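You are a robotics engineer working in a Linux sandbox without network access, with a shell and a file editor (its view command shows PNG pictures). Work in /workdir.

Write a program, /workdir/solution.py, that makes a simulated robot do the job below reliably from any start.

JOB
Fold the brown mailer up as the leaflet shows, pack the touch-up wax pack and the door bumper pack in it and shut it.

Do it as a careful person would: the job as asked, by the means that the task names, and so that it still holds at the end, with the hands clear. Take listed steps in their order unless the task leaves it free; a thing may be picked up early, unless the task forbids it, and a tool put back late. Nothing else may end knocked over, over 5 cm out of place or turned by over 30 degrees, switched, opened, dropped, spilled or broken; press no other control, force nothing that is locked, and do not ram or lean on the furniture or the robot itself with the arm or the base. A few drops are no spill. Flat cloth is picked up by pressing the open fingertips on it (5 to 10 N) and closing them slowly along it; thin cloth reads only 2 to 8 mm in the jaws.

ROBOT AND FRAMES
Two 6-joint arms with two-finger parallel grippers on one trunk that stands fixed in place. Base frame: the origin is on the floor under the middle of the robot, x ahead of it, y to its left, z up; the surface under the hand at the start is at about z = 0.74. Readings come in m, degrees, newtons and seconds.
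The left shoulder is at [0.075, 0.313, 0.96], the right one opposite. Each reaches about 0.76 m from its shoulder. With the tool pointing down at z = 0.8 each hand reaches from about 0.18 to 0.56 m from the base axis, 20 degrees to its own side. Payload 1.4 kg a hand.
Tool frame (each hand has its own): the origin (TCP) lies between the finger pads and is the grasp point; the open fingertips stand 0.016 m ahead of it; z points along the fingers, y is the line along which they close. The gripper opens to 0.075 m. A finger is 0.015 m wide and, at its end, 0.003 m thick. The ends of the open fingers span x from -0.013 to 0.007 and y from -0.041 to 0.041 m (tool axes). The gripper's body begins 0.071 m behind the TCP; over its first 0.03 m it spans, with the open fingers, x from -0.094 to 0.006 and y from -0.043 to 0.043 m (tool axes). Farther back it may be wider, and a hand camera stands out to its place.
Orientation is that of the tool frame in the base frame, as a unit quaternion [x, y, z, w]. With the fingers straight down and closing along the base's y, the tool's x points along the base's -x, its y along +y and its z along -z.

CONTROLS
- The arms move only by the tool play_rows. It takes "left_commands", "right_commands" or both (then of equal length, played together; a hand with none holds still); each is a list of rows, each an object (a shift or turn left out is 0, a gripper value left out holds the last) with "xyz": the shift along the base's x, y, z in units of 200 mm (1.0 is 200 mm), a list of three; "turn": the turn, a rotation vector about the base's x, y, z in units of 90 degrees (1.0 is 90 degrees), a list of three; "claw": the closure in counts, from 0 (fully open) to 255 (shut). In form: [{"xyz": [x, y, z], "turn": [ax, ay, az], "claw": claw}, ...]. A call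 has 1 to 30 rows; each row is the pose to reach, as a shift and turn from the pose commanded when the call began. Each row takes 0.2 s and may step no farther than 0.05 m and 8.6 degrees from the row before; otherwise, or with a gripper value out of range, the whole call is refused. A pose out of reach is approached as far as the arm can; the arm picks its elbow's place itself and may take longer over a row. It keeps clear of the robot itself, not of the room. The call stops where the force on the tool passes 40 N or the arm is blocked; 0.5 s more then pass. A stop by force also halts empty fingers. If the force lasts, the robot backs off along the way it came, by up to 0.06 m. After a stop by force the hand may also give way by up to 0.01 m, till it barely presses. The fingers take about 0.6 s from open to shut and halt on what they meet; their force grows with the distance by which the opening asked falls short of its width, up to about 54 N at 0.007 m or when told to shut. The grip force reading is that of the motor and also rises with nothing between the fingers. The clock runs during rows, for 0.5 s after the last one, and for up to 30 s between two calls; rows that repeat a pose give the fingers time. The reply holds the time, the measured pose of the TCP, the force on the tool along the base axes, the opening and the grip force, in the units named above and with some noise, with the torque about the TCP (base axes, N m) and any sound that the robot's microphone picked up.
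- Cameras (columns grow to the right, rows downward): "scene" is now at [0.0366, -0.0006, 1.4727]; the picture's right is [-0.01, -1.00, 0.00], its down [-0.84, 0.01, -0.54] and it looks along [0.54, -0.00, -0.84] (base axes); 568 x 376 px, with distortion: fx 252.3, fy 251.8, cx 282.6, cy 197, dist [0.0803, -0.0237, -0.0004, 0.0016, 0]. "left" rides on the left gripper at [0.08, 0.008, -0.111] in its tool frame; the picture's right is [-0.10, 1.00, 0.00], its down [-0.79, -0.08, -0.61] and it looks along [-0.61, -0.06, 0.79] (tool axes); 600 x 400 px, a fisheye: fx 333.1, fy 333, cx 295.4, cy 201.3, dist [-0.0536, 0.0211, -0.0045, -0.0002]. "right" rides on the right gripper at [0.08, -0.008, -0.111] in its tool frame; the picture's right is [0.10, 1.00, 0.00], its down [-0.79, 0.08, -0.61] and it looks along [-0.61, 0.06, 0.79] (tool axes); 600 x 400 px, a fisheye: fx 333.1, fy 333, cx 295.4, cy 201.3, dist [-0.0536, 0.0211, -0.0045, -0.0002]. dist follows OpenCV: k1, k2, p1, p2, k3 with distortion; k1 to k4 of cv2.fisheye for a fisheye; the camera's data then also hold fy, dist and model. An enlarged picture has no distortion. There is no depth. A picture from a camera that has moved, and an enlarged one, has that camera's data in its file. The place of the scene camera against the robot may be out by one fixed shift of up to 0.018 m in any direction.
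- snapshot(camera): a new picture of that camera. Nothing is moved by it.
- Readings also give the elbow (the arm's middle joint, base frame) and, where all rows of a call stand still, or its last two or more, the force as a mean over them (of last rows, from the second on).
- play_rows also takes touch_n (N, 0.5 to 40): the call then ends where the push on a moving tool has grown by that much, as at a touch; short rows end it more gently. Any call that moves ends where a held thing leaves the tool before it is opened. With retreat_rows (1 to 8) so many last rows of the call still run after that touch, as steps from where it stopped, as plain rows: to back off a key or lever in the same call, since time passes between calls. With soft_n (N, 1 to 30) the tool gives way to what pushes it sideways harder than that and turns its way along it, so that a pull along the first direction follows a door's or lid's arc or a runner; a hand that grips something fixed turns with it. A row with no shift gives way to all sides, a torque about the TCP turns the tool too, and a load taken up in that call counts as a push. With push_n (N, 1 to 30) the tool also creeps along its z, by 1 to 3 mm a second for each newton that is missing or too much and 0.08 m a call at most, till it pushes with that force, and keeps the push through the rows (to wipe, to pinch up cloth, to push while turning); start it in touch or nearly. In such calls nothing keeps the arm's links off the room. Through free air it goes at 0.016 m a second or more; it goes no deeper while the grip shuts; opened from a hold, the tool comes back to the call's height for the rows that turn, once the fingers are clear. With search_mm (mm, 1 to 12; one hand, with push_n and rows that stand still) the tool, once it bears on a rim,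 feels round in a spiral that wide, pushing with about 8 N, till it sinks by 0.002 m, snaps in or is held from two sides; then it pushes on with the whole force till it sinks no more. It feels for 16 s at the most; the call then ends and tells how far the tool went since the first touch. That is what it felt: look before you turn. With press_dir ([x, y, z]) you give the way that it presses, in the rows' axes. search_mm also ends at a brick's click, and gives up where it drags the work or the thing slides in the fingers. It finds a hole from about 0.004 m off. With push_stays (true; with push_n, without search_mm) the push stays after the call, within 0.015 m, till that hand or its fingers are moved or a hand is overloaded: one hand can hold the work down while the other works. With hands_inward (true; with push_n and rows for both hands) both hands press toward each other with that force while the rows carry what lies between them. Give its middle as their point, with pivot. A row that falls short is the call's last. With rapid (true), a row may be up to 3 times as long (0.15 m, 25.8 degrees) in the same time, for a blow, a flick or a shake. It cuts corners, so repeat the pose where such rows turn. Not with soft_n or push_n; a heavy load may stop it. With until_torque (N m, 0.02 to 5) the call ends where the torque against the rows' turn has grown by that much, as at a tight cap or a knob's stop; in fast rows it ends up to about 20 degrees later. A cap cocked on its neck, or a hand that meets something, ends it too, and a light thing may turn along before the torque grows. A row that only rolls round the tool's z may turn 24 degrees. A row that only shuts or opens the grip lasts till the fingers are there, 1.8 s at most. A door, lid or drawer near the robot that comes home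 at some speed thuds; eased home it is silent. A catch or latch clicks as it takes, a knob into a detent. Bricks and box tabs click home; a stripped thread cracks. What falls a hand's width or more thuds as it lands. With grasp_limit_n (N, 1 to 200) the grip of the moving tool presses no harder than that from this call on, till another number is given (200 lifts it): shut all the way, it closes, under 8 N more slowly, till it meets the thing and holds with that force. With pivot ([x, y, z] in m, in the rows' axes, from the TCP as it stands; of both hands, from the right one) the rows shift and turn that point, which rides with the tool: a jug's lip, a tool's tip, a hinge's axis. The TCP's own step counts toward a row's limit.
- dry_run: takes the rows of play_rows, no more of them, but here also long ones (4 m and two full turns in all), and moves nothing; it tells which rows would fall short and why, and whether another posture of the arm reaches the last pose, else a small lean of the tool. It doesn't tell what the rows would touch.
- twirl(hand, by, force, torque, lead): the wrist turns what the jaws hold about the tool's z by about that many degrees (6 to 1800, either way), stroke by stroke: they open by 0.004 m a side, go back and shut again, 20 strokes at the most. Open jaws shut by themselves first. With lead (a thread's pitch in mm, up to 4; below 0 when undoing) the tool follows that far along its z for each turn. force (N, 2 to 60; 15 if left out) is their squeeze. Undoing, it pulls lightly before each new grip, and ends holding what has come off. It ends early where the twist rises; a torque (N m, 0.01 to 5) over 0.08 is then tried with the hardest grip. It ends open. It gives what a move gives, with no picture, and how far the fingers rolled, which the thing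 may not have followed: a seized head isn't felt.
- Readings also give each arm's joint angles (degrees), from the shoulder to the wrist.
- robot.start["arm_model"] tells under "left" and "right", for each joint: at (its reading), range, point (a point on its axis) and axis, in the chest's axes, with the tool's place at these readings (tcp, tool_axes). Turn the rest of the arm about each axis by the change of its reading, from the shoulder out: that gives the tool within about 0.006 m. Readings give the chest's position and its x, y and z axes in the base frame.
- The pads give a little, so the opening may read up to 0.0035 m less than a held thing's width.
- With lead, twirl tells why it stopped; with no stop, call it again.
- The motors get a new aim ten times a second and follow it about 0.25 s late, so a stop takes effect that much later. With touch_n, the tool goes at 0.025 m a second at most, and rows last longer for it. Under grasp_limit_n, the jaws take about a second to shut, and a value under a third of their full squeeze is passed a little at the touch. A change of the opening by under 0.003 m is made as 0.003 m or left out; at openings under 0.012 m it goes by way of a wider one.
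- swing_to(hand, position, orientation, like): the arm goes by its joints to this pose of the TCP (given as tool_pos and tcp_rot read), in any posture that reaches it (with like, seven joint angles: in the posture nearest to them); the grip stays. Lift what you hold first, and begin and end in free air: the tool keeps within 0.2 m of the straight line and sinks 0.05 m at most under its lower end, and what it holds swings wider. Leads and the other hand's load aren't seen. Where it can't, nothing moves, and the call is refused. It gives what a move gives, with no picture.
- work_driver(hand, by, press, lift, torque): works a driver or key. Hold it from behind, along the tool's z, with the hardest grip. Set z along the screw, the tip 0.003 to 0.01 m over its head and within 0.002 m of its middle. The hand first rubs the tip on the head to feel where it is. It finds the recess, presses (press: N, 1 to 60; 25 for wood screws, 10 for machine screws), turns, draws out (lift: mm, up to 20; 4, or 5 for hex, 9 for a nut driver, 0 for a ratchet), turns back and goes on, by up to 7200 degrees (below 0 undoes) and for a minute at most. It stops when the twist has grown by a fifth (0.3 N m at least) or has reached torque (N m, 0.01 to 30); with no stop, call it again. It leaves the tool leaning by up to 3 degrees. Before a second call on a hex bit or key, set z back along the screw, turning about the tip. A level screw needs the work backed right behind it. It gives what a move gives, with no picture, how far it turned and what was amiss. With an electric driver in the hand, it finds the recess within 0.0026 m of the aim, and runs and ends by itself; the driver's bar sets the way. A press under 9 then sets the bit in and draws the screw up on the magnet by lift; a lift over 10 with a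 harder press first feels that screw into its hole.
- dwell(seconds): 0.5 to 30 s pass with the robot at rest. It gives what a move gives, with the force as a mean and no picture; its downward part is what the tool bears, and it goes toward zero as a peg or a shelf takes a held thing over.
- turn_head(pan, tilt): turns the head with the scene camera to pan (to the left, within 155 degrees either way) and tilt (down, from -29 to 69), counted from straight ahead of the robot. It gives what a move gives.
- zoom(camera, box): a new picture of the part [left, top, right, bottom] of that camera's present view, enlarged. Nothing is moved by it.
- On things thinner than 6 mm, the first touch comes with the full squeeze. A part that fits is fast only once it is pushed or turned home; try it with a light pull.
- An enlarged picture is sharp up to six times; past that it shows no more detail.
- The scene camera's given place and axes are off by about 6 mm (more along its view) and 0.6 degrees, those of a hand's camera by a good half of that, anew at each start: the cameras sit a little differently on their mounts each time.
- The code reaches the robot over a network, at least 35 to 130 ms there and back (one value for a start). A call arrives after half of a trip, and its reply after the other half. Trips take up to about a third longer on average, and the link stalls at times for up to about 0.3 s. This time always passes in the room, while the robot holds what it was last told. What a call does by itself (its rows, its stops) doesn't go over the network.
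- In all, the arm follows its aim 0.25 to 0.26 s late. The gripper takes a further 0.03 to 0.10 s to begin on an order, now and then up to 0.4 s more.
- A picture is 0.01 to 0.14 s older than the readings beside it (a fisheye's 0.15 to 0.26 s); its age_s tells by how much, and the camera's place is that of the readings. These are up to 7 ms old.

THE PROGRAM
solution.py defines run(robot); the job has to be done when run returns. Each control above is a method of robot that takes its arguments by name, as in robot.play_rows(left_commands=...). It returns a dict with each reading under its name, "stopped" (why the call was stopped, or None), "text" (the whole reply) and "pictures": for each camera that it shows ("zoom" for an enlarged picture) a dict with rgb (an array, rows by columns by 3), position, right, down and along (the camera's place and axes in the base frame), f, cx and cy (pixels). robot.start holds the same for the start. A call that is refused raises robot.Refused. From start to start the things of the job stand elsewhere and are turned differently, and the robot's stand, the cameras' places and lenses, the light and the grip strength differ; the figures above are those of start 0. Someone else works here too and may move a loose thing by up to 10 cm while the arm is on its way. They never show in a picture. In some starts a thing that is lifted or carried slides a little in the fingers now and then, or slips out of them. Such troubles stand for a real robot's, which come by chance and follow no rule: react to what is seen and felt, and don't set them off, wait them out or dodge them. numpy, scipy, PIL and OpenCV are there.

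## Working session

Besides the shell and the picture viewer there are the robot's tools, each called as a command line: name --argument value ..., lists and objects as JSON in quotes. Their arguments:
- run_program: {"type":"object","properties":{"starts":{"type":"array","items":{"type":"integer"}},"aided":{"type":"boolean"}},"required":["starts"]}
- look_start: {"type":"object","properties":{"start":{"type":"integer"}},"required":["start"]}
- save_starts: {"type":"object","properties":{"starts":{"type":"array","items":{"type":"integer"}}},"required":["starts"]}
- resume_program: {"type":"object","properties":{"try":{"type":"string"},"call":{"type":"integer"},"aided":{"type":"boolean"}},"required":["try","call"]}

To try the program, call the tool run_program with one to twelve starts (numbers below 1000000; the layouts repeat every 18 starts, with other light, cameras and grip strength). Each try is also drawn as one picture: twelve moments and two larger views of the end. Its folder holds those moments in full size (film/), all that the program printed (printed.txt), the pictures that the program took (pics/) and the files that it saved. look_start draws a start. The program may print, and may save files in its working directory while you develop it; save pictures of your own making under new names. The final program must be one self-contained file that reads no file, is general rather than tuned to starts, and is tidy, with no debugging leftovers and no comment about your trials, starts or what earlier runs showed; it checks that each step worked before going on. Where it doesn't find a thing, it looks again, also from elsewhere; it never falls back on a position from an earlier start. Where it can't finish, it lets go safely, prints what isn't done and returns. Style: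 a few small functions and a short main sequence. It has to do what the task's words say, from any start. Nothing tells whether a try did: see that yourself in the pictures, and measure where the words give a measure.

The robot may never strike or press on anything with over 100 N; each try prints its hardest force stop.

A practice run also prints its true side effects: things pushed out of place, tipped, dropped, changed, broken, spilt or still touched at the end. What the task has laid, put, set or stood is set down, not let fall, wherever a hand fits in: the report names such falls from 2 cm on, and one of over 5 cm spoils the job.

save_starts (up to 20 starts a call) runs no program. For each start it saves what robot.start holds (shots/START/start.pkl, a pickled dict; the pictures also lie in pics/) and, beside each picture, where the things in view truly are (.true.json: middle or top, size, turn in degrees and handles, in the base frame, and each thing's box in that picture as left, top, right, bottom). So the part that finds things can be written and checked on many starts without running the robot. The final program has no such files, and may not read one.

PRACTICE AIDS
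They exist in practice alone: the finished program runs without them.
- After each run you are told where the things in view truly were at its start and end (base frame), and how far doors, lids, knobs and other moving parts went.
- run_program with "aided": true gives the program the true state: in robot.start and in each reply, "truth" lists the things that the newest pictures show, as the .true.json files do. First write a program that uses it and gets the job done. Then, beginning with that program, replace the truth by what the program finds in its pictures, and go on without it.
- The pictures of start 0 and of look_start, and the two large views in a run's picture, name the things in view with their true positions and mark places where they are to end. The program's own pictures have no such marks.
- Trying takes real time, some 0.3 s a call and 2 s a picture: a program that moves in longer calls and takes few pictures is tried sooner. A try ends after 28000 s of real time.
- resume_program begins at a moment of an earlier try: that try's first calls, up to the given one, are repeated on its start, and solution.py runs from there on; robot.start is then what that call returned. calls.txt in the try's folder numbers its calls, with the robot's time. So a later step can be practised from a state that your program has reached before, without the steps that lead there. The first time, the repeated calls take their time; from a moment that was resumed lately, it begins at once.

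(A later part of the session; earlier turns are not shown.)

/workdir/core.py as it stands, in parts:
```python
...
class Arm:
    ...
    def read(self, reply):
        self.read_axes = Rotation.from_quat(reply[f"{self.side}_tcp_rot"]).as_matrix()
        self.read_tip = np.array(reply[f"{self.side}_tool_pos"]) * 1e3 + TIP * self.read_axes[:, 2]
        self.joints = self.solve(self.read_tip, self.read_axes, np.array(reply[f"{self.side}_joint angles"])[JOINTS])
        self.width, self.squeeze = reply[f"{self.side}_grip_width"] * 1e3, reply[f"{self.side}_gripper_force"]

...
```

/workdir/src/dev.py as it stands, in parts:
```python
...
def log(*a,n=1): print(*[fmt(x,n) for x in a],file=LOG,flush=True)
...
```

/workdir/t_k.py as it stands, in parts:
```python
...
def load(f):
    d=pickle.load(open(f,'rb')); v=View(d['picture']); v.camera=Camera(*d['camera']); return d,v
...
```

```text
truly, at the start (base frame, m): brown mailer middle [0.27, 0.034, 0.741], turned -112.0 degrees; touch-up wax pack middle [0.375, 0.379, 0.749], turned -15.0 degrees; brown mailer inside top [0.274, 0.033, 0.743], turned -112.0 degrees; door bumper pack middle [0.352, -0.286, 0.749], turned 44.0 degrees; brown mailer right outer wall middle [0.223, -0.082, 0.741], turned to -0.0 degrees (shut 90.0, open 0.0); brown mailer right back ear middle [0.307, -0.105, 0.741], turned to 0.0 degrees (shut 90.0, open 0.0); brown mailer right wall top middle [0.21, -0.114, 0.741], turned to 0.0 degrees (shut 90.0, open 0.0); brown mailer back wall middle [0.352, 0.001, 0.741], turned to -0.0 degrees (shut 90.0, open 0.0); brown mailer right front ear middle [0.147, -0.04, 0.741], turned to -0.0 degrees (shut 90.0, open 0.0); brown mailer right inner wall middle [0.197, -0.146, 0.741], turned to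 0.0 degrees (shut 90.0, open 0.0); brown mailer front wall middle [0.189, 0.067, 0.741], turned to 0.0 degrees (shut 90.0, open 0.0); brown mailer right lid wing middle [0.392, -0.13, 0.741], turned to 0.0 degrees (shut 90.0, open 0.0); brown mailer lid middle [0.432, -0.032, 0.741], turned to -0.0 degrees (shut 90.0, open 0.0); brown mailer left back ear middle [0.394, 0.108, 0.741], turned to 0.0 degrees (shut 90.0, open 0.0); brown mailer left outer wall middle [0.318, 0.15, 0.741], turned to -0.0 degrees (shut 90.0, open 0.0); brown mailer left front ear middle [0.234, 0.173, 0.741], turned to -0.0 degrees (shut 90.0, open 0.0)
truly, at the end (base frame, m): brown mailer middle [0.363, -0.006, 0.741], turned -80.0 degrees; touch-up wax pack middle [0.368, 0.003, 0.752], turned -80.0 degrees; door bumper pack middle [0.37, -0.015, 0.77], turned 100.0 degrees; brown mailer left wall top middle [0.347, 0.083, 0.804], turned to 92.8 degrees (shut 90.0, open 0.0); brown mailer left outer wall middle [0.347, 0.087, 0.773], turned to 89.6 degrees (shut 90.0, open 0.0); brown mailer left inner wall middle [0.348, 0.08, 0.773], turned to 86.6 degrees (shut 90.0, open 0.0); brown mailer left lid wing middle [0.35, 0.075, 0.779], turned to 90.0 degrees (shut 90.0, open 0.0); brown mailer right wall top middle [0.379, -0.094, 0.805], turned to 89.9 degrees (shut 90.0, open 0.0); brown mailer right outer wall middle [0.38, -0.098, 0.773], turned to 89.6 degrees (shut 90.0, open 0.0); brown mailer right inner wall middle [0.378, -0.091, 0.774], turned to 89.5 degrees (shut 90.0, open 0.0); brown mailer right lid wing middle [0.379, -0.086, 0.779], turned to 89.1 degrees (shut 90.0, open 0.0); brown mailer right back ear middle [0.409, -0.089, 0.771], turned to 89.5 degrees (shut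 90.0, open 0.0)
truly, parts that move: brown mailer right outer wall turns from 90 (shut) to 0 (open) degrees: -0 at the start, -0.8 to 94.5 on the way, 89.6 at the end; brown mailer right back ear turns from 90 (shut) to 0 (open) degrees: 0 at the start, -7.9 to 143.3 on the way, 89.5 at the end; brown mailer right wall top turns from 90 (shut) to 0 (open) degrees: 0 at the start, -0.1 to 99.5 on the way, 89.9 at the end; brown mailer back wall turns from 90 (shut) to 0 (open) degrees: -0 at the start, -0 to 140 on the way, 91 at the end; brown mailer right front ear turns from 90 (shut) to 0 (open) degrees: -0 at the start, -11 to 148.2 on the way, 89.5 at the end; brown mailer right inner wall turns from 90 (shut) to 0 (open) degrees: 0 at the start, 0 to 110 on the way, 89.5 at the end; brown mailer front wall turns from 90 (shut) to 0 (open) degrees: 0 at the start, 0 to 140.2 on the way, 89.3 at the end; brown mailer right lid wing turns from 90 (shut) to 0 (open) degrees: 0 at the start, -0.7 to 149.7 on the way, 89.1 at the end

start 46: the program ran to its end; ended at 1071 s after 472 calls; force stops 0; side effects: none; picture: runs/115_start46/film.png
truly, at the start (base frame, m): brown mailer middle [0.417, 0.057, 0.741], turned -63.0 degrees; touch-up wax pack middle [0.502, 0.408, 0.749], turned -34.0 degrees; brown mailer inside top [0.42, 0.059, 0.743], turned -63.0 degrees; door bumper pack middle [0.56, -0.247, 0.749], turned -110.0 degrees; brown mailer left outer wall middle [0.359, 0.168, 0.741], turned to -0.0 degrees (shut 90.0, open 0.0); brown mailer left wall top middle [0.343, 0.199, 0.741], turned to 0.0 degrees (shut 90.0, open 0.0); brown mailer left inner wall middle [0.327, 0.229, 0.741], turned to 0.0 degrees (shut 90.0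, open 0.0); brown mailer left front ear middle [0.287, 0.119, 0.741], turned to -0.0 degrees (shut 90.0, open 0.0); brown mailer left back ear middle [0.441, 0.199, 0.741], turned to 0.0 degrees (shut 90.0, open 0.0); brown mailer front wall middle [0.339, 0.017, 0.741], turned to 0.0 degrees (shut 90.0, open 0.0); brown mailer back wall middle [0.495, 0.097, 0.741], turned to -0.0 degrees (shut 90.0, open 0.0); brown mailer left lid wing middle [0.523, 0.231, 0.741], turned to 0.0 degrees (shut 90.0, open 0.0); brown mailer lid middle [0.571, 0.137, 0.741], turned to -0.0 degrees (shut 90.0, open 0.0); brown mailer right outer wall middle [0.474, -0.054, 0.741], turned to -0.0 degrees (shut 90.0, open 0.0); brown mailer right front ear middle [0.393, -0.085, 0.741], turned to -0.0 degrees (shut 90.0, open 0.0); brown mailer right back ear middle [0.546, -0.005, 0.741], turned to 0.0 degrees (shut 90.0, open 0.0)
truly, at the end (base frame, m): brown mailer middle [0.358, 0.008, 0.741], turned -76.0 degrees; touch-up wax pack middle [0.362, 0.017, 0.752], turned -76.0 degrees; door bumper pack middle [0.363, 0.002, 0.77], turned -76.0 degrees; brown mailer left wall top middle [0.336, 0.096, 0.804], turned to 93.7 degrees (shut 90.0, open 0.0); brown mailer left outer wall middle [0.335, 0.099, 0.773], turned to 89.6 degrees (shut 90.0, open 0.0); brown mailer left inner wall middle [0.337, 0.092, 0.773], turned to 85.7 degrees (shut 90.0, open 0.0); brown mailer left lid wing middle [0.339, 0.088, 0.779], turned to 91.2 degrees (shut 90.0, open 0.0); brown mailer right wall top middle [0.38, -0.079, 0.805], turned to 89.4 degrees (shut 90.0, open 0.0); brown mailer right front ear middle [0.349, -0.087, 0.772], turned to 89.5 degrees (shut 90.0, open 0.0); brown mailer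 right outer wall middle [0.381, -0.082, 0.773], turned to 89.6 degrees (shut 90.0, open 0.0); brown mailer right inner wall middle [0.379, -0.075, 0.774], turned to 90.0 degrees (shut 90.0, open 0.0); brown mailer right lid wing middle [0.379, -0.071, 0.779], turned to 89.1 degrees (shut 90.0, open 0.0); brown mailer right back ear middle [0.41, -0.071, 0.771], turned to 89.5 degrees (shut 90.0, open 0.0)
truly, parts that move: brown mailer left outer wall turns from 90 (shut) to 0 (open) degrees: -0 at the start, -0.2 to 90.4 on the way, 89.6 at the end; brown mailer left wall top turns from 90 (shut) to 0 (open) degrees: 0 at the start, -0.1 to 99.4 on the way, 93.7 at the end; brown mailer left inner wall turns from 90 (shut) to 0 (open) degrees: 0 at the start, 0 to 101.8 on the way, 85.7 at the end; brown mailer left front ear turns from 90 (shut) to 0 (open) degrees: -0 at the start, -7.4 to 149.5 on the way, 89.5 at the end; brown mailer left back ear turns from 90 (shut) to 0 (open) degrees: 0 at the start, -7.8 to 142.8 on the way, 89.5 at the end; brown mailer front wall turns from 90 (shut) to 0 (open) degrees: 0 at the start, 0 to 138.5 on the way, 89.4 at the end; brown mailer back wall turns from 90 (shut) to 0 (open) degrees: -0 at the start, -0 to 139.9 on the way, 90.9 at the end; brown mailer left lid wing turns from 90 (shut) to 0 (open) degrees: 0 at the start, 0 to 154 on the way, 91.2 at the end

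start 47: the program ran to its end; ended at 1108 s after 469 calls; force stops 0; side effects: none; picture: runs/115_start47/film.png
truly, at the start (base frame, m): brown mailer middle [0.404, -0.057, 0.741], turned -54.0 degrees; touch-up wax pack middle [0.473, 0.249, 0.749], turned 162.0 degrees; brown mailer inside top [0.407, -0.055, 0.743], turned -54.0 degrees; door bumper pack middle [0.513, -0.408, 0.749], turned 157.0 degrees; brown mailer left wall top middle [0.309, 0.071, 0.741], turned to 0.0 degrees (shut 90.0, open 0.0); brown mailer left outer wall middle [0.33, 0.043, 0.741], turned to -0.0 degrees (shut 90.0, open 0.0); brown mailer left inner wall middle [0.289, 0.099, 0.741], turned to 0.0 degrees (shut 90.0, open 0.0); brown mailer left back ear middle [0.405, 0.087, 0.741], turned to 0.0 degrees (shut 90.0, open 0.0); brown mailer left front ear middle [0.266, -0.016, 0.741], turned to -0.0 degrees (shut 90.0, open 0.0); brown mailer left lid wing middle [0.482, 0.131, 0.741], turned to 0.0 degrees (shut 90.0, open 0.0); brown mailer back wall middle [0.475, -0.005, 0.741], turned to -0.0 degrees (shut 90.0, open 0.0); brown mailer front wall middle [0.333, -0.109, 0.741], turned to 0.0 degrees (shut 90.0, open 0.0); brown mailer right front ear middle [0.402, -0.201, 0.741], turned to -0.0 degrees (shut 90.0, open 0.0); brown mailer lid middle [0.544, 0.046, 0.741], turned to -0.0 degrees (shut 90.0, open 0.0); brown mailer right outer wall middle [0.478, -0.158, 0.741], turned to -0.0 degrees (shut 90.0, open 0.0); brown mailer right wall top middle [0.499, -0.186, 0.741], turned to 0.0 degrees (shut 90.0, open 0.0)
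truly, at the end (base frame, m): brown mailer middle [0.367, 0.017, 0.741], turned -76.0 degrees; touch-up wax pack middle [0.371, 0.024, 0.752], turned 104.0 degrees; cabinet hinge carton middle [0.37, 0.73, 0.832], turned 180.0 degrees; black bar pull middle [0.531, 0.65, 0.825], turned -95.0 degrees; brown mailer left wall top middle [0.345, 0.104, 0.804], turned to 91.4 degrees (shut 90.0, open 0.0); brown mailer left outer wall middle [0.345, 0.107, 0.773], turned to 89.6 degrees (shut 90.0, open 0.0); brown mailer left inner wall middle [0.346, 0.101, 0.773], turned to 88.0 degrees (shut 90.0, open 0.0); brown mailer left lid wing middle [0.349, 0.096, 0.779], turned to 91.8 degrees (shut 90.0, open 0.0); brown mailer right wall top middle [0.389, -0.071, 0.805], turned to 82.0 degrees (shut 90.0, open 0.0); brown mailer right outer wall middle [0.39, -0.074, 0.773], turned to 89.6 degrees (shut 90.0, open 0.0); brown mailer right inner wall middle [0.388, -0.067, 0.774], turned to 97.3 degrees (shut 90.0, open 0.0); brown mailer right lid wing middle [0.388, -0.063, 0.779], turned to 89.1 degrees (shut 90.0, open 0.0); brown mailer right back ear middle [0.419, -0.063, 0.771], turned to 89.5 degrees (shut 90.0, open 0.0)
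truly, parts that move: brown mailer left wall top turns from 90 (shut) to 0 (open) degrees: 0 at the start, -0.1 to 99.2 on the way, 91.4 at the end; brown mailer left outer wall turns from 90 (shut) to 0 (open) degrees: -0 at the start, -0 to 90.4 on the way, 89.6 at the end; brown mailer left inner wall turns from 90 (shut) to 0 (open) degrees: 0 at the start, 0 to 88 on the way, 88 at the end; brown mailer left back ear turns from 90 (shut) to 0 (open) degrees: 0 at the start, -8.7 to 146.4 on the way, 89.5 at the end; brown mailer left front ear turns from 90 (shut) to 0 (open) degrees: -0 at the start, -8.2 to 148.3 on the way, 89.5 at the end; brown mailer left lid wing turns from 90 (shut) to 0 (open) degrees: 0 at the start, 0 to 155 on the way, 91.8 at the end; brown mailer back wall turns from 90 (shut) to 0 (open) degrees: -0 at the start, -0 to 140.3 on the way, 91.1 at the end; brown mailer front wall turns from 90 (shut) to 0 (open) degrees: 0 at the start, 0 to 138.9 on the way, 89.2 at the end

start 49: the program ran to its end; ended at 1109 s after 494 calls; force stops 0; side effects: none; picture: runs/115_start49/film.png
truly, at the start (base frame, m): brown mailer middle [0.36, -0.082, 0.741], turned -80.0 degrees; touch-up wax pack middle [0.491, 0.249, 0.749], turned 37.0 degrees; brown mailer inside top [0.364, -0.081, 0.743], turned -80.0 degrees; door bumper pack middle [0.507, -0.299, 0.749], turned 75.0 degrees; brown mailer right inner wall middle [0.392, -0.273, 0.741], turned to 0.0 degrees (shut 90.0, open 0.0); brown mailer left inner wall middle [0.328, 0.109, 0.741], turned to 0.0 degrees (shut 90.0, open 0.0); brown mailer right wall top middle [0.386, -0.24, 0.741], turned to 0.0 degrees (shut 90.0, open 0.0); brown mailer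 right front ear middle [0.294, -0.21, 0.741], turned to -0.0 degrees (shut 90.0, open 0.0); black bar pull middle [0.531, 0.75, 0.825], turned -95.0 degrees; brown mailer left wall top middle [0.333, 0.076, 0.741], turned to 0.0 degrees (shut 90.0, open 0.0); brown mailer right outer wall middle [0.381, -0.205, 0.741], turned to -0.0 degrees (shut 90.0, open 0.0); cabinet hinge carton middle [0.37, 0.83, 0.832], turned 180.0 degrees; brown mailer left outer wall middle [0.339, 0.041, 0.741], turned to -0.0 degrees (shut 90.0, open 0.0)
truly, at the end (base frame, m): brown mailer middle [0.364, 0.002, 0.741], turned -77.0 degrees; touch-up wax pack middle [0.385, 0.012, 0.752], turned -70.0 degrees; brown mailer left wall top middle [0.344, 0.09, 0.804], turned to 93.6 degrees (shut 90.0, open 0.0); brown mailer left outer wall middle [0.343, 0.093, 0.773], turned to 89.6 degrees (shut 90.0, open 0.0); brown mailer left inner wall middle [0.344, 0.086, 0.773], turned to 85.7 degrees (shut 90.0, open 0.0); brown mailer left lid wing middle [0.347, 0.082, 0.779], turned to 89.5 degrees (shut 90.0, open 0.0); brown mailer right wall top middle [0.384, -0.086, 0.805], turned to 84.0 degrees (shut 90.0, open 0.0); brown mailer right outer wall middle [0.385, -0.089, 0.773], turned to 89.6 degrees (shut 90.0, open 0.0); brown mailer right inner wall middle [0.383, -0.082, 0.774], turned to 95.3 degrees (shut 90.0, open 0.0); brown mailer right lid wing middle [0.384, -0.077, 0.779], turned to 90.8 degrees (shut 90.0, open 0.0); brown mailer right back ear middle [0.414, -0.079, 0.771], turned to 89.5 degrees (shut 90.0, open 0.0); black bar pull middle [0.531, 0.75, 0.825], turned -95.0 degrees; cabinet hinge carton middle [0.37, 0.83, 0.832], turned 180.0 degrees
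truly, parts that move: brown mailer right inner wall turns from 90 (shut) to 0 (open) degrees: 0 at the start, 0 to 110.1 on the way, 95.3 at the end; brown mailer left inner wall turns from 90 (shut) to 0 (open) degrees: 0 at the start, 0 to 101.8 on the way, 85.7 at the end; brown mailer right wall top turns from 90 (shut) to 0 (open) degrees: 0 at the start, -0.1 to 90.7 on the way, 84 at the end; brown mailer right front ear turns from 90 (shut) to 0 (open) degrees: -0 at the start, -12.9 to 146.4 on the way, 89.5 at the end; brown mailer left wall top turns from 90 (shut) to 0 (open) degrees: 0 at the start, -0.1 to 99.4 on the way, 93.6 at the end; brown mailer right outer wall turns from 90 (shut) to 0 (open) degrees: -0 at the start, -0.3 to 94.3 on the way, 89.6 at the end; brown mailer left outer wall turns from 90 (shut) to 0 (open) degrees: -0 at the start, -0 to 90.4 on the way, 89.6 at the end; brown mailer right back ear turns from 90 (shut) to 0 (open) degrees: 0 at the start, -5.1 to 145 on the way, 89.5 at the end

start 51: the program ran to its end; ended at 1088 s after 467 calls; force stops 0; side effects: none; picture: runs/115_start51/film.png
truly, at the start (base frame, m): brown mailer middle [0.444, -0.122, 0.741], turned -93.0 degrees; touch-up wax pack middle [0.457, 0.304, 0.749], turned -124.0 degrees; brown mailer inside top [0.448, -0.122, 0.743], turned -93.0 degrees; door bumper pack middle [0.457, -0.43, 0.749], turned 15.0 degrees; black bar pull middle [0.531, 0.7, 0.825], turned -95.0 degrees; cabinet hinge carton middle [0.37, 0.78, 0.832], turned 180.0 degrees; brown mailer right inner wall middle [0.433, -0.315, 0.741], turned to 0.0 degrees (shut 90.0, open 0.0); brown mailer right front ear middle [0.351, -0.232, 0.741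], turned to -0.0 degrees (shut 90.0, open 0.0); brown mailer right wall top middle [0.435, -0.281, 0.741], turned to 0.0 degrees (shut 90.0, open 0.0); brown mailer right outer wall middle [0.437, -0.246, 0.741], turned to -0.0 degrees (shut 90.0, open 0.0)
truly, at the end (base frame, m): brown mailer middle [0.356, 0.011, 0.741], turned -75.0 degrees; touch-up wax pack middle [0.361, 0.021, 0.752], turned 104.0 degrees; door bumper pack middle [0.364, 0.006, 0.77], turned 105.0 degrees; brown mailer left wall top middle [0.333, 0.098, 0.804], turned to 91.9 degrees (shut 90.0, open 0.0); brown mailer left outer wall middle [0.332, 0.101, 0.773], turned to 89.6 degrees (shut 90.0, open 0.0); brown mailer left inner wall middle [0.334, 0.094, 0.773], turned to 87.5 degrees (shut 90.0, open 0.0); brown mailer left front ear middle [0.302, 0.089, 0.772], turned to 89.5 degrees (shut 90.0, open 0.0); brown mailer left lid wing middle [0.336, 0.091, 0.779], turned to 89.0 degrees (shut 90.0, open 0.0); brown mailer right wall top middle [0.38, -0.076, 0.805], turned to 81.6 degrees (shut 90.0, open 0.0); cabinet hinge carton middle [0.37, 0.78, 0.832], turned 180.0 degrees; black bar pull middle [0.531, 0.7, 0.825], turned -95.0 degrees; brown mailer right outer wall middle [0.381, -0.079, 0.773], turned to 89.6 degrees (shut 90.0, open 0.0); brown mailer right inner wall middle [0.379, -0.073, 0.775], turned to 97.7 degrees (shut 90.0, open 0.0); brown mailer right lid wing middle [0.379, -0.068, 0.779], turned to 89.3 degrees (shut 90.0, open 0.0); brown mailer right back ear middle [0.41, -0.068, 0.771], turned to 89.5 degrees (shut 90.0, open 0.0)
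truly, parts that move: brown mailer right inner wall turns from 90 (shut) to 0 (open) degrees: 0 at the start, -1 to 109.8 on the way, 97.7 at the end; brown mailer right front ear turns from 90 (shut) to 0 (open) degrees: -0 at the start, -13.3 to 146.8 on the way, 89.5 at the end; brown mailer right wall top turns from 90 (shut) to 0 (open) degrees: 0 at the start, -0.1 to 98.9 on the way, 81.6 at the end; brown mailer right outer wall turns from 90 (shut) to 0 (open) degrees: -0 at the start, -0.4 to 95 on the way, 89.6 at the end; brown mailer right back ear turns from 90 (shut) to 0 (open) degrees: 0 at the start, -5.3 to 145.1 on the way, 89.5 at the end; brown mailer front wall turns from 90 (shut) to 0 (open) degrees: 0 at the start, 0 to 141.3 on the way, 89.4 at the end; brown mailer left inner wall turns from 90 (shut) to 0 (open) degrees: 0 at the start, 0 to 87.5 on the way, 87.5 at the end; brown mailer left wall top turns from 90 (shut) to 0 (open) degrees: 0 at the start, -0.1 to 99.5 on the way, 91.9 at the end

start 52: the program ran to its end; ended at 1110 s after 475 calls; force stops 0; side effects: none; picture: runs/115_start52/film.png
truly, at the start (base frame, m): brown mailer middle [0.43, 0.034, 0.741], turned -126.0 degrees; touch-up wax pack middle [0.526, 0.365, 0.749], turned 117.0 degrees; brown mailer inside top [0.433, 0.032, 0.743], turned -126.0 degrees; door bumper pack middle [0.553, -0.285, 0.749], turned -56.0 degrees; brown mailer front wall middle [0.359, 0.085, 0.741], turned to 0.0 degrees (shut 90.0, open 0.0); brown mailer left front ear middle [0.427, 0.178, 0.741], turned to -0.0 degrees (shut 90.0, open 0.0); brown mailer right front ear middle [0.293, -0.009, 0.741], turned to -0.0 degrees (shut 90.0, open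 0.0); brown mailer left outer wall middle [0.503, 0.136, 0.741], turned to -0.0 degrees (shut 90.0, open 0.0); brown mailer right outer wall middle [0.358, -0.067, 0.741], turned to -0.0 degrees (shut 90.0, open 0.0); brown mailer left wall top middle [0.523, 0.165, 0.741], turned to 0.0 degrees (shut 90.0, open 0.0); brown mailer right wall top middle [0.337, -0.096, 0.741], turned to 0.0 degrees (shut 90.0, open 0.0); brown mailer back wall middle [0.502, -0.017, 0.741], turned to -0.0 degrees (shut 90.0, open 0.0); brown mailer left inner wall middle [0.543, 0.192, 0.741], turned to 0.0 degrees (shut 90.0, open 0.0); brown mailer right inner wall middle [0.317, -0.123, 0.741], turned to 0.0 degrees (shut 90.0, open 0.0); brown mailer left back ear middle [0.568, 0.078, 0.741], turned to 0.0 degrees (shut 90.0, open 0.0); brown mailer right back ear middle [0.434, -0.109, 0.741], turned to 0.0 degrees (shut 90.0, open 0.0)
truly, at the end (base frame, m): brown mailer middle [0.372, 0.013, 0.741], turned -76.0 degrees; touch-up wax pack middle [0.376, 0.02, 0.752], turned 105.0 degrees; door bumper pack middle [0.38, 0.008, 0.77], turned 104.0 degrees; brown mailer left wall top middle [0.35, 0.101, 0.804], turned to 90.7 degrees (shut 90.0, open 0.0); brown mailer left outer wall middle [0.349, 0.104, 0.773], turned to 89.6 degrees (shut 90.0, open 0.0); brown mailer left inner wall middle [0.351, 0.097, 0.773], turned to 88.7 degrees (shut 90.0, open 0.0); brown mailer left lid wing middle [0.354, 0.092, 0.779], turned to 92.6 degrees (shut 90.0, open 0.0); brown mailer right wall top middle [0.393, -0.075, 0.805], turned to 80.6 degrees (shut 90.0, open 0.0); brown mailer right front ear middle [0.362, -0.082, 0.772], turned to 89.5 degrees (shut 90.0, open 0.0);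 brown mailer right outer wall middle [0.394, -0.078, 0.773], turned to 89.6 degrees (shut 90.0, open 0.0); brown mailer right inner wall middle [0.392, -0.071, 0.775], turned to 98.7 degrees (shut 90.0, open 0.0); brown mailer right lid wing middle [0.393, -0.066, 0.779], turned to 90.0 degrees (shut 90.0, open 0.0)
truly, parts that move: brown mailer front wall turns from 90 (shut) to 0 (open) degrees: 0 at the start, 0 to 139.7 on the way, 89.4 at the end; brown mailer left front ear turns from 90 (shut) to 0 (open) degrees: -0 at the start, -9.9 to 147.7 on the way, 89.5 at the end; brown mailer right front ear turns from 90 (shut) to 0 (open) degrees: -0 at the start, -9.9 to 148.1 on the way, 89.5 at the end; brown mailer left outer wall turns from 90 (shut) to 0 (open) degrees: -0 at the start, -0.1 to 90.4 on the way, 89.6 at the end; brown mailer right outer wall turns from 90 (shut) to 0 (open) degrees: -0 at the start, -0.3 to 95.1 on the way, 89.6 at the end; brown mailer left wall top turns from 90 (shut) to 0 (open) degrees: 0 at the start, -0.1 to 99.2 on the way, 90.7 at the end; brown mailer right wall top turns from 90 (shut) to 0 (open) degrees: 0 at the start, -0.1 to 99.5 on the way, 80.6 at the end; brown mailer back wall turns from 90 (shut) to 0 (open) degrees: -0 at the start, -0 to 138.1 on the way, 90.9 at the end

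start 53: the program ran to its end; ended at 1030 s after 444 calls; force stops 0; side effects: none; picture: runs/115_start53/film.png
truly, at the start (base frame, m): brown mailer middle [0.351, -0.031, 0.741], turned -122.0 degrees; touch-up wax pack middle [0.446, 0.342, 0.749], turned -149.0 degrees; brown mailer inside top [0.355, -0.033, 0.743], turned -122.0 degrees; door bumper pack middle [0.493, -0.341, 0.749], turned -170.0 degrees; brown mailer left front ear middle [0.339, 0.112, 0.741], turned to -0.0 degrees (shut 90.0, open 0.0); brown mailer front wall middle [0.277, 0.016, 0.741], turned to 0.0 degrees (shut 90.0, open 0.0); brown mailer left outer wall middle [0.418, 0.075, 0.741], turned to -0.0 degrees (shut 90.0, open 0.0); brown mailer left wall top middle [0.436, 0.104, 0.741], turned to 0.0 degrees (shut 90.0, open 0.0); brown mailer left inner wall middle [0.455, 0.133, 0.741], turned to 0.0 degrees (shut 90.0, open 0.0); brown mailer left back ear middle [0.486, 0.02, 0.741], turned to 0.0 degrees (shut 90.0, open 0.0); brown mailer right front ear middle [0.217, -0.082, 0.741], turned to -0.0 degrees (shut 90.0, open 0.0); brown mailer back wall middle [0.426, -0.078, 0.741], turned to -0.0 degrees (shut 90.0, open 0.0); brown mailer right outer wall middle [0.285, -0.137, 0.741], turned to -0.0 degrees (shut 90.0, open 0.0); brown mailer right wall top middle [0.266, -0.167, 0.741], turned to 0.0 degrees (shut 90.0, open 0.0); brown mailer left lid wing middle [0.555, -0.035, 0.741], turned to 0.0 degrees (shut 90.0, open 0.0); brown mailer right back ear middle [0.363, -0.175, 0.741], turned to 0.0 degrees (shut 90.0, open 0.0)
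truly, at the end (base frame, m): brown mailer middle [0.363, 0.005, 0.741], turned -77.0 degrees; touch-up wax pack middle [0.379, 0.013, 0.752], turned 109.0 degrees; brown mailer inside top [0.366, 0.006, 0.743], turned -77.0 degrees; door bumper pack middle [0.34, -0.009, 0.763], turned -77.0 degrees; brown mailer left wall top middle [0.343, 0.093, 0.804], turned to 93.7 degrees (shut 90.0, open 0.0); brown mailer left outer wall middle [0.342, 0.096, 0.773], turned to 89.6 degrees (shut 90.0, open 0.0); brown mailer left lid wing middle [0.344, 0.084, 0.787], turned to 90.9 degrees (shut 90.0, open 0.0); brown mailer left inner wall middle [0.344, 0.089, 0.773], turned to 85.6 degrees (shut 90.0, open 0.0); brown mailer right wall top middle [0.382, -0.083, 0.804], turned to 91.7 degrees (shut 90.0, open 0.0); brown mailer right outer wall middle [0.383, -0.087, 0.773], turned to 89.6 degrees (shut 90.0, open 0.0); brown mailer right lid wing middle [0.38, -0.076, 0.787], turned to 88.9 degrees (shut 90.0, open 0.0); brown mailer right inner wall middle [0.381, -0.08, 0.773], turned to 87.6 degrees (shut 90.0, open 0.0); black bar pull middle [0.531, 0.75, 0.825], turned -95.0 degrees; cabinet hinge carton middle [0.37, 0.83, 0.832], turned 180.0 degrees
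truly, parts that move: brown mailer left front ear turns from 90 (shut) to 0 (open) degrees: -0 at the start, -13 to 147.5 on the way, 89.5 at the end; brown mailer front wall turns from 90 (shut) to 0 (open) degrees: 0 at the start, 0 to 141.2 on the way, 89.7 at the end; brown mailer left outer wall turns from 90 (shut) to 0 (open) degrees: -0 at the start, -0 to 90.4 on the way, 89.6 at the end; brown mailer left wall top turns from 90 (shut) to 0 (open) degrees: 0 at the start, -0.1 to 99.4 on the way, 93.7 at the end; brown mailer left inner wall turns from 90 (shut) to 0 (open) degrees: 0 at the start, 0 to 106.1 on the way, 85.6 at the end; brown mailer left back ear turns from 90 (shut) to 0 (open) degrees: 0 at the start, -8.2 to 144.4 on the way, 89.5 at the end; brown mailer right front ear turns from 90 (shut) to 0 (open) degrees: -0 at the start, -13 to 147 on the way, 89.5 at the end; brown mailer back wall turns from 90 (shut) to 0 (open) degrees: -0 at the start, -0 to 140.1 on the way, 89.7 at the end

start 54: the program ran to its end; ended at 1084 s after 464 calls; force stops 1, the hardest at 40 N; side effects: none; picture: runs/115_start54/film.png
truly, at the start (base frame, m): brown mailer middle [0.442, 0.086, 0.741], turned -133.0 degrees; touch-up wax pack middle [0.494, 0.355, 0.749], turned 70.0 degrees; brown mailer inside top [0.445, 0.084, 0.743], turned -133.0 degrees; door bumper pack middle [0.508, -0.324, 0.749], turned -72.0 degrees; brown mailer left front ear middle [0.458, 0.229, 0.741], turned to -0.0 degrees (shut 90.0, open 0.0); brown mailer front wall middle [0.378, 0.147, 0.741], turned to 0.0 degrees (shut 90.0, open 0.0); brown mailer left outer wall middle [0.528, 0.177, 0.741], turned to -0.0 degrees (shut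 90.0, open 0.0); brown mailer left wall top middle [0.551, 0.203, 0.741], turned to 0.0 degrees (shut 90.0, open 0.0); brown mailer left inner wall middle [0.575, 0.228, 0.741], turned to 0.0 degrees (shut 90.0, open 0.0); brown mailer right front ear middle [0.3, 0.062, 0.741], turned to -0.0 degrees (shut 90.0, open 0.0); brown mailer left back ear middle [0.584, 0.111, 0.741], turned to 0.0 degrees (shut 90.0, open 0.0); brown mailer right outer wall middle [0.356, -0.005, 0.741], turned to -0.0 degrees (shut 90.0, open 0.0); brown mailer back wall middle [0.506, 0.026, 0.741], turned to -0.0 degrees (shut 90.0, open 0.0); brown mailer right wall top middle [0.332, -0.03, 0.741], turned to 0.0 degrees (shut 90.0, open 0.0); brown mailer right back ear middle [0.426, -0.057, 0.741], turned to 0.0 degrees (shut 90.0, open 0.0); brown mailer right inner wall middle [0.308, -0.055, 0.741], turned to 0.0 degrees (shut 90.0, open 0.0)
truly, at the end (base frame, m): brown mailer middle [0.363, 0.01, 0.741], turned -78.0 degrees; touch-up wax pack middle [0.37, 0.017, 0.752], turned -78.0 degrees; brown mailer left wall top middle [0.345, 0.098, 0.804], turned to 93.7 degrees (shut 90.0, open 0.0); brown mailer left outer wall middle [0.344, 0.102, 0.773], turned to 89.6 degrees (shut 90.0, open 0.0); brown mailer left inner wall middle [0.345, 0.095, 0.773], turned to 85.6 degrees (shut 90.0, open 0.0); brown mailer left lid wing middle [0.347, 0.091, 0.779], turned to 89.0 degrees (shut 90.0, open 0.0); brown mailer right wall top middle [0.381, -0.078, 0.805], turned to 81.5 degrees (shut 90.0, open 0.0); brown mailer right outer wall middle [0.381, -0.082, 0.773], turned to 89.6 degrees (shut 90.0, open 0.0); brown mailer right inner wall middle [0.38, -0.075, 0.775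], turned to 97.8 degrees (shut 90.0, open 0.0); brown mailer right lid wing middle [0.38, -0.07, 0.779], turned to 89.1 degrees (shut 90.0, open 0.0); brown mailer lid middle [0.363, 0.01, 0.802], turned to 91.3 degrees (shut 90.0, open 0.0)
truly, parts that move: brown mailer left front ear turns from 90 (shut) to 0 (open) degrees: -0 at the start, -6.5 to 147.1 on the way, 89.5 at the end; brown mailer front wall turns from 90 (shut) to 0 (open) degrees: 0 at the start, 0 to 138 on the way, 89.3 at the end; brown mailer left outer wall turns from 90 (shut) to 0 (open) degrees: -0 at the start, -0 to 90.4 on the way, 89.6 at the end; brown mailer left wall top turns from 90 (shut) to 0 (open) degrees: 0 at the start, -0.1 to 99.4 on the way, 93.7 at the end; brown mailer left inner wall turns from 90 (shut) to 0 (open) degrees: 0 at the start, 0 to 85.6 on the way, 85.6 at the end; brown mailer right front ear turns from 90 (shut) to 0 (open) degrees: -0 at the start, -6.5 to 147.4 on the way, 89.5 at the end; brown mailer left back ear turns from 90 (shut) to 0 (open) degrees: 0 at the start, -9.2 to 142.3 on the way, 89.5 at the end; brown mailer right outer wall turns from 90 (shut) to 0 (open) degrees: -0 at the start, -0 to 95.3 on the way, 89.6 at the end
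stow_pack: the touch-up wax pack is not in the fingers

start 56: the program ran to its end; ended at 1193 s after 516 calls; force stops 2, the hardest at 45 N; side effects: none; picture: runs/115_start56/film.png
truly, at the start (base frame, m): brown mailer middle [0.396, 0.117, 0.741], turned -86.0 degrees; touch-up wax pack middle [0.554, 0.34, 0.749], turned -168.0 degrees; brown mailer inside top [0.4, 0.117, 0.743], turned -86.0 degrees; door bumper pack middle [0.527, -0.211, 0.749], turned 29.0 degrees; brown mailer left inner wall middle [0.383, 0.31, 0.741], turned to 0.0 degrees (shut 90.0, open 0.0); brown mailer left wall top middle [0.385, 0.276, 0.741], turned to 0.0 degrees (shut 90.0, open 0.0); brown mailer left front ear middle [0.302, 0.226, 0.741], turned to -0.0 degrees (shut 90.0, open 0.0); brown mailer left outer wall middle [0.388, 0.241, 0.741], turned to -0.0 degrees (shut 90.0, open 0.0); cabinet hinge carton middle [0.42, 0.93, 0.832], turned 180.0 degrees; black bar pull middle [0.581, 0.85, 0.825], turned -95.0 degrees; brown mailer left back ear middle [0.475, 0.237, 0.741], turned to 0.0 degrees (shut 90.0, open 0.0); brown mailer right inner wall middle [0.408, -0.077, 0.741], turned to 0.0 degrees (shut 90.0, open 0.0)
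truly, at the end (base frame, m): brown mailer middle [0.366, -0.003, 0.741], turned -79.0 degrees; touch-up wax pack middle [0.372, 0.002, 0.752], turned 101.0 degrees; brown mailer left wall top middle [0.348, 0.085, 0.805], turned to 89.6 degrees (shut 90.0, open 0.0); brown mailer left outer wall middle [0.348, 0.089, 0.773], turned to 89.6 degrees (shut 90.0, open 0.0); brown mailer left inner wall middle [0.349, 0.082, 0.774], turned to 89.7 degrees (shut 90.0, open 0.0); brown mailer left lid wing middle [0.351, 0.077, 0.779], turned to 90.6 degrees (shut 90.0, open 0.0); brown mailer right wall top middle [0.383, -0.092, 0.805], turned to 82.3 degrees (shut 90.0, open 0.0); brown mailer right outer wall middle [0.384, -0.095, 0.773], turned to 89.6 degrees (shut 90.0, open 0.0); brown mailer right inner wall middle [0.382, -0.088, 0.774], turned to 97.0 degrees (shut 90.0, open 0.0); brown mailer right lid wing middle [0.383, -0.084, 0.779], turned to 89.1 degrees (shut 90.0, open 0.0)
truly, parts that move: brown mailer left inner wall turns from 90 (shut) to 0 (open) degrees: 0 at the start, 0 to 89.7 on the way, 89.7 at the end; brown mailer left wall top turns from 90 (shut) to 0 (open) degrees: 0 at the start, -0.1 to 99.2 on the way, 89.6 at the end; brown mailer left front ear turns from 90 (shut) to 0 (open) degrees: -0 at the start, -11.6 to 150 on the way, 89.5 at the end; brown mailer left outer wall turns from 90 (shut) to 0 (open) degrees: -0 at the start, -0 to 90.4 on the way, 89.6 at the end; brown mailer left back ear turns from 90 (shut) to 0 (open) degrees: 0 at the start, -8.3 to 149.4 on the way, 89.5 at the end; brown mailer right inner wall turns from 90 (shut) to 0 (open) degrees: 0 at the start, 0 to 108.5 on the way, 97 at the end; brown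 mailer front wall turns from 90 (shut) to 0 (open) degrees: 0 at the start, 0 to 140.5 on the way, 89.4 at the end; brown mailer left lid wing turns from 90 (shut) to 0 (open) degrees: 0 at the start, 0 to 152.9 on the way, 90.6 at the end
```

```bash
cd /workdir; for r in runs/115_*; do echo "$(basename $r): $(grep -E '^==' $r/log.txt | sed -E 's/== [0-9]+_//' | grep -vE 'slide|carry' | sort | uniq -c | awk '$1>1{printf "%s x%s ",$2,$1}') $(grep -cE 'out of reach' $r/log.txt) short; $(grep -E 'TROUBLE|GAVE|DONE|passed its|left the tool' $r/log.txt | cut -c1-60 | tr '\n' '|')"; done; sed -n '/stow_pack_t/,/fold_wing/p' runs/115_start53/log.txt | grep -v park | sed -E 's/ (lfe|lbe|rfe|rbe|rw|lo|lt|li|ro|rt|ri)=[-0-9./]+//g' | cut -c1-150; grep SV runs/115_start53/log.txt | tail -3 | sed -E 's/ (lfe|lbe|rfe|rbe|lo|lt|li|ro|rt|ri)=[-0-9./]+//g'
```

```text
115_start40:  0 short; 329 play_rows stopped in row 14 (left hand): the held thing |DONE|
115_start43:  0 short; 288 play_rows stopped in row 14 (right hand): the held thing|339 play_rows stopped in row 6 (left hand): the held thing l|340 play_rows stopped in row 6 (left hand): the held thing l|DONE|
115_start44:  0 short; 329 play_rows stopped in row 6 (left hand): the held thing l|330 play_rows stopped in row 8 (left hand): the held thing l|DONE|
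115_start45:  0 short; 297 play_rows stopped in row 6 (right hand): the held thing |348 play_rows stopped in row 16 (left hand): the held thing |DONE|
115_start46:  0 short; 291 play_rows stopped in row 17 (right hand): the held thing|339 play_rows stopped in row 4 (left hand): the held thing l|DONE|
115_start47:  0 short; 291 play_rows stopped in row 19 (right hand): the held thing|DONE|
115_start49: shut_lid x2  0 short; 293 play_rows stopped in row 17 (right hand): the held thing|DONE|
115_start51:  0 short; 289 play_rows stopped in row 18 (right hand): the held thing|DONE|
115_start52:  0 short; 338 play_rows stopped in row 11 (left hand): the held thing |460 play_rows stopped in row 2 (right hand): the held thing |DONE|
115_start53:  0 short; 262 play_rows stopped in row 5 (right hand): the held thing |DONE|
115_start54: stow_pack_t x2  0 short; 320 play_rows stopped in row 29 (left hand): the force on th|TROUBLE stow_pack: the touch-up wax pack is not in the finge|DONE|
115_start56: fold_ears_l x2 roll_side_r x2  0 short; 278 play_rows stopped in row 25 (right hand): the force on t|387 play_rows stopped in row 28 (left hand): the force on th|DONE|
== 327_stow_pack_t
  pack_in touch-up wax pack 436.5 344.7 749.0 30 4.2
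  pack_in touch-up wax pack 436.4 344.3 749.0 30 2.7
330 look_closely:1246 l tip 55.3 343.3 82.4 err 1.9 -0.8 -1.6 rot -0.1 -0.3 -0.2 F -9 0 -1 w 75.0 g0
  pack_in touch-up wax pack 436.8 340.5 749.0 30 3.5
332 pick_pack:1262 l tip 53.9 339.5 8.4 err 0.0 -0.7 -0.6 rot -0.0 -0.1 -0.1 F -1 1 2 w 75.0 g0
333 pick_pack:1265 l tip 52.2 339.2 -1.1 err -1.7 -1.0 2.9 rot -0.1 0.0 -0.1 F 1 0 8 w 75.0 g0
334 pick_pack:1266 l tip 52.7 338.4 5.0 err -1.2 -1.8 0.1 rot -0.1 0.5 -0.1 F 0 1 -2 w 75.0 g0
335 pick_pack:1267 l tip 53.7 338.2 5.2 err -0.1 -2.0 0.3 rot -0.4 0.3 -0.1 F 2 1 -0 w 44.1 g11
336 carry_pack:1272 l tip 51.4 337.6 16.7 err -2.5 -2.6 -4.2 rot -0.4 0.5 -0.1 F 3 0 -3 w 44.1 g11
337 carry_pack:1272 l tip -8.3 260.1 27.9 err -3.3 0.1 -2.1 rot 0.2 0.6 0.1 F 3 1 -2 w 44.1 g10
338 carry_pack:1272 l tip -7.7 9.3 96.6 err -2.7 1.3 -3.4 rot 0.3 0.6 0.1 F -5 7 -1 w 44.1 g10
339 put_in_box:1300 l tip 6.8 9.8 12.1 err -2.2 1.8 0.3 rot -0.1 0.4 0.0 F -1 -1 4 w 44.1 g11
340 release_pack:1278 l tip 7.5 10.2 10.0 err -1.5 2.2 -1.8 rot 0.1 0.4 -0.2 F -2 3 1 w 53.1 g0
341 put_in_box:1302 l tip -4.3 8.5 97.0 err -1.3 0.5 -3.0 rot 0.4 0.4 -0.3 F -2 4 -3 w 53.1 g0
342 put_in_box:1303 l tip -9.8 201.3 151.0 err 0.2 1.3 1.0 rot -0.2 -0.0 -0.2 F 4 -3 -1 w 53.1 g0
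344 SV 386 -0 1 d(-1 +0 +0.3) F=90. B=89. ag 0.18
  pack_in touch-up wax pack 392.8 5.4 751.8 90 4.5
== 345_stow_pack_d
  pack_in door bumper pack 
  pack_in door bumper pack 489.9 -336.6 749.0 10 2.9
  pack_in door bumper pack 489.2 -337.2 749.0 10 1.9
349 look_closely:1246 r tip 98.4 -335.8 85.8 err -1.9 1.8 1.8 rot 0.4 -0.2 0.1 F -11 0 0 w 74.5 g0
  pack_in door bumper pack 486.4 -337.3 749.0 10 2.9
351 pick_pack:1262 r tip 98.1 -335.6 10.3 err 0.5 2.1 1.3 rot 0.3 -0.5 0.2 F 4 -1 1 w 74.5 g0
352 pick_pack:1265 r tip 94.2 -335.6 -1.3 err -3.4 2.2 2.7 rot 0.4 0.6 0.1 F -0 0 6 w 74.5 g0
353 pick_pack:1266 r tip 94.1 -335.8 1.3 err -3.5 1.9 -3.4 rot 0.3 0.7 0.1 F -1 -1 -2 w 74.5 g0
354 pick_pack:1267 r tip 97.1 -336.1 3.7 err -0.5 1.6 -1.0 rot 0.2 0.2 0.1 F 2 -1 0 w 50.7 g13
355 carry_pack:1272 r tip 95.2 -335.7 15.9 err -2.4 2.0 -4.9 rot 0.3 0.6 0.2 F 4 -1 -4 w 50.7 g12
356 carry_pack:1272 r tip -7.1 -260.5 28.4 err -2.1 -0.5 -1.6 rot -0.0 0.5 0.0 F 3 1 -2 w 50.7 g12
357 carry_pack:1272 r tip -5.8 -8.6 99.3 err -0.8 -0.6 -0.7 rot 0.0 0.4 0.3 F -5 -6 -1 w 50.7 g12
358 put_in_box:1300 r tip 6.7 -9.7 30.5 err -2.3 -1.7 0.7 rot 0.1 0.5 0.0 F -4 -4 5 w 50.7 g12
359 release_pack:1278 r tip 7.6 -9.1 28.7 err -1.4 -1.1 -1.1 rot -0.1 0.4 0.0 F -2 -2 2 w 59.7 g0
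360 put_in_box:1302 r tip -5.7 -9.3 96.9 err -2.7 -1.3 -3.1 rot -0.5 0.7 0.3 F -0 -2 -1 w 59.7 g0
361 put_in_box:1303 r tip -10.4 -200.8 149.6 err -0.4 -0.8 -0.4 rot -0.0 -0.0 -0.0 F 5 4 0 w 59.7 g0
363 SV 385 -0 1 d(-1 -1 +0.3) F=90. B=89. ag 0.19
  pack_in door bumper pack 391.9 -8.0 769.8 90 2.1
== 364_fold_wing_l
412 SV 365 7 12 d(-2 -0 +0.0) F=91. B=89. lw=93. rw=89. ag 0.15
425 SV 361 7 13 d(-2 -0 +0.5) F=91. B=89. lw=93. rw=89. T=46 ag 0.17
444 SV 355 7 13 d(-2 -1 -0.1) F=91. B=89. L=84. lw=93. rw=89. T=81 ag 0.21
```

```bash
cd /workdir; python3 - <<'E'
import cv2,numpy as np,glob,pickle,re
def after(r):
    L=open('runs/%s/log.txt'%r).read().split('\n'); out=[]; on=False
    for l in L:
        if l.startswith('=='): on='stow' in l or 'shut_lid' in l
        elif on and ' SV ' in l: out.append(int(l.split()[0]))
    return out
rows=[]
for r in '115_start53','115_start49':
    ims=[]
    for n in after(r)[:3]:
        d=pickle.load(open('runs/%s/sv_%03d.pkl'%(r,n),'rb')); ims.append(cv2.resize(cv2.convertScaleAbs(d['picture']['rgb'][...,::-1].copy(),alpha=1.3),(500,332)))
    rows.append(np.hstack(ims))
cv2.imwrite('tmp/a.png',np.vstack(rows))
E
```

```text
(no output)
```

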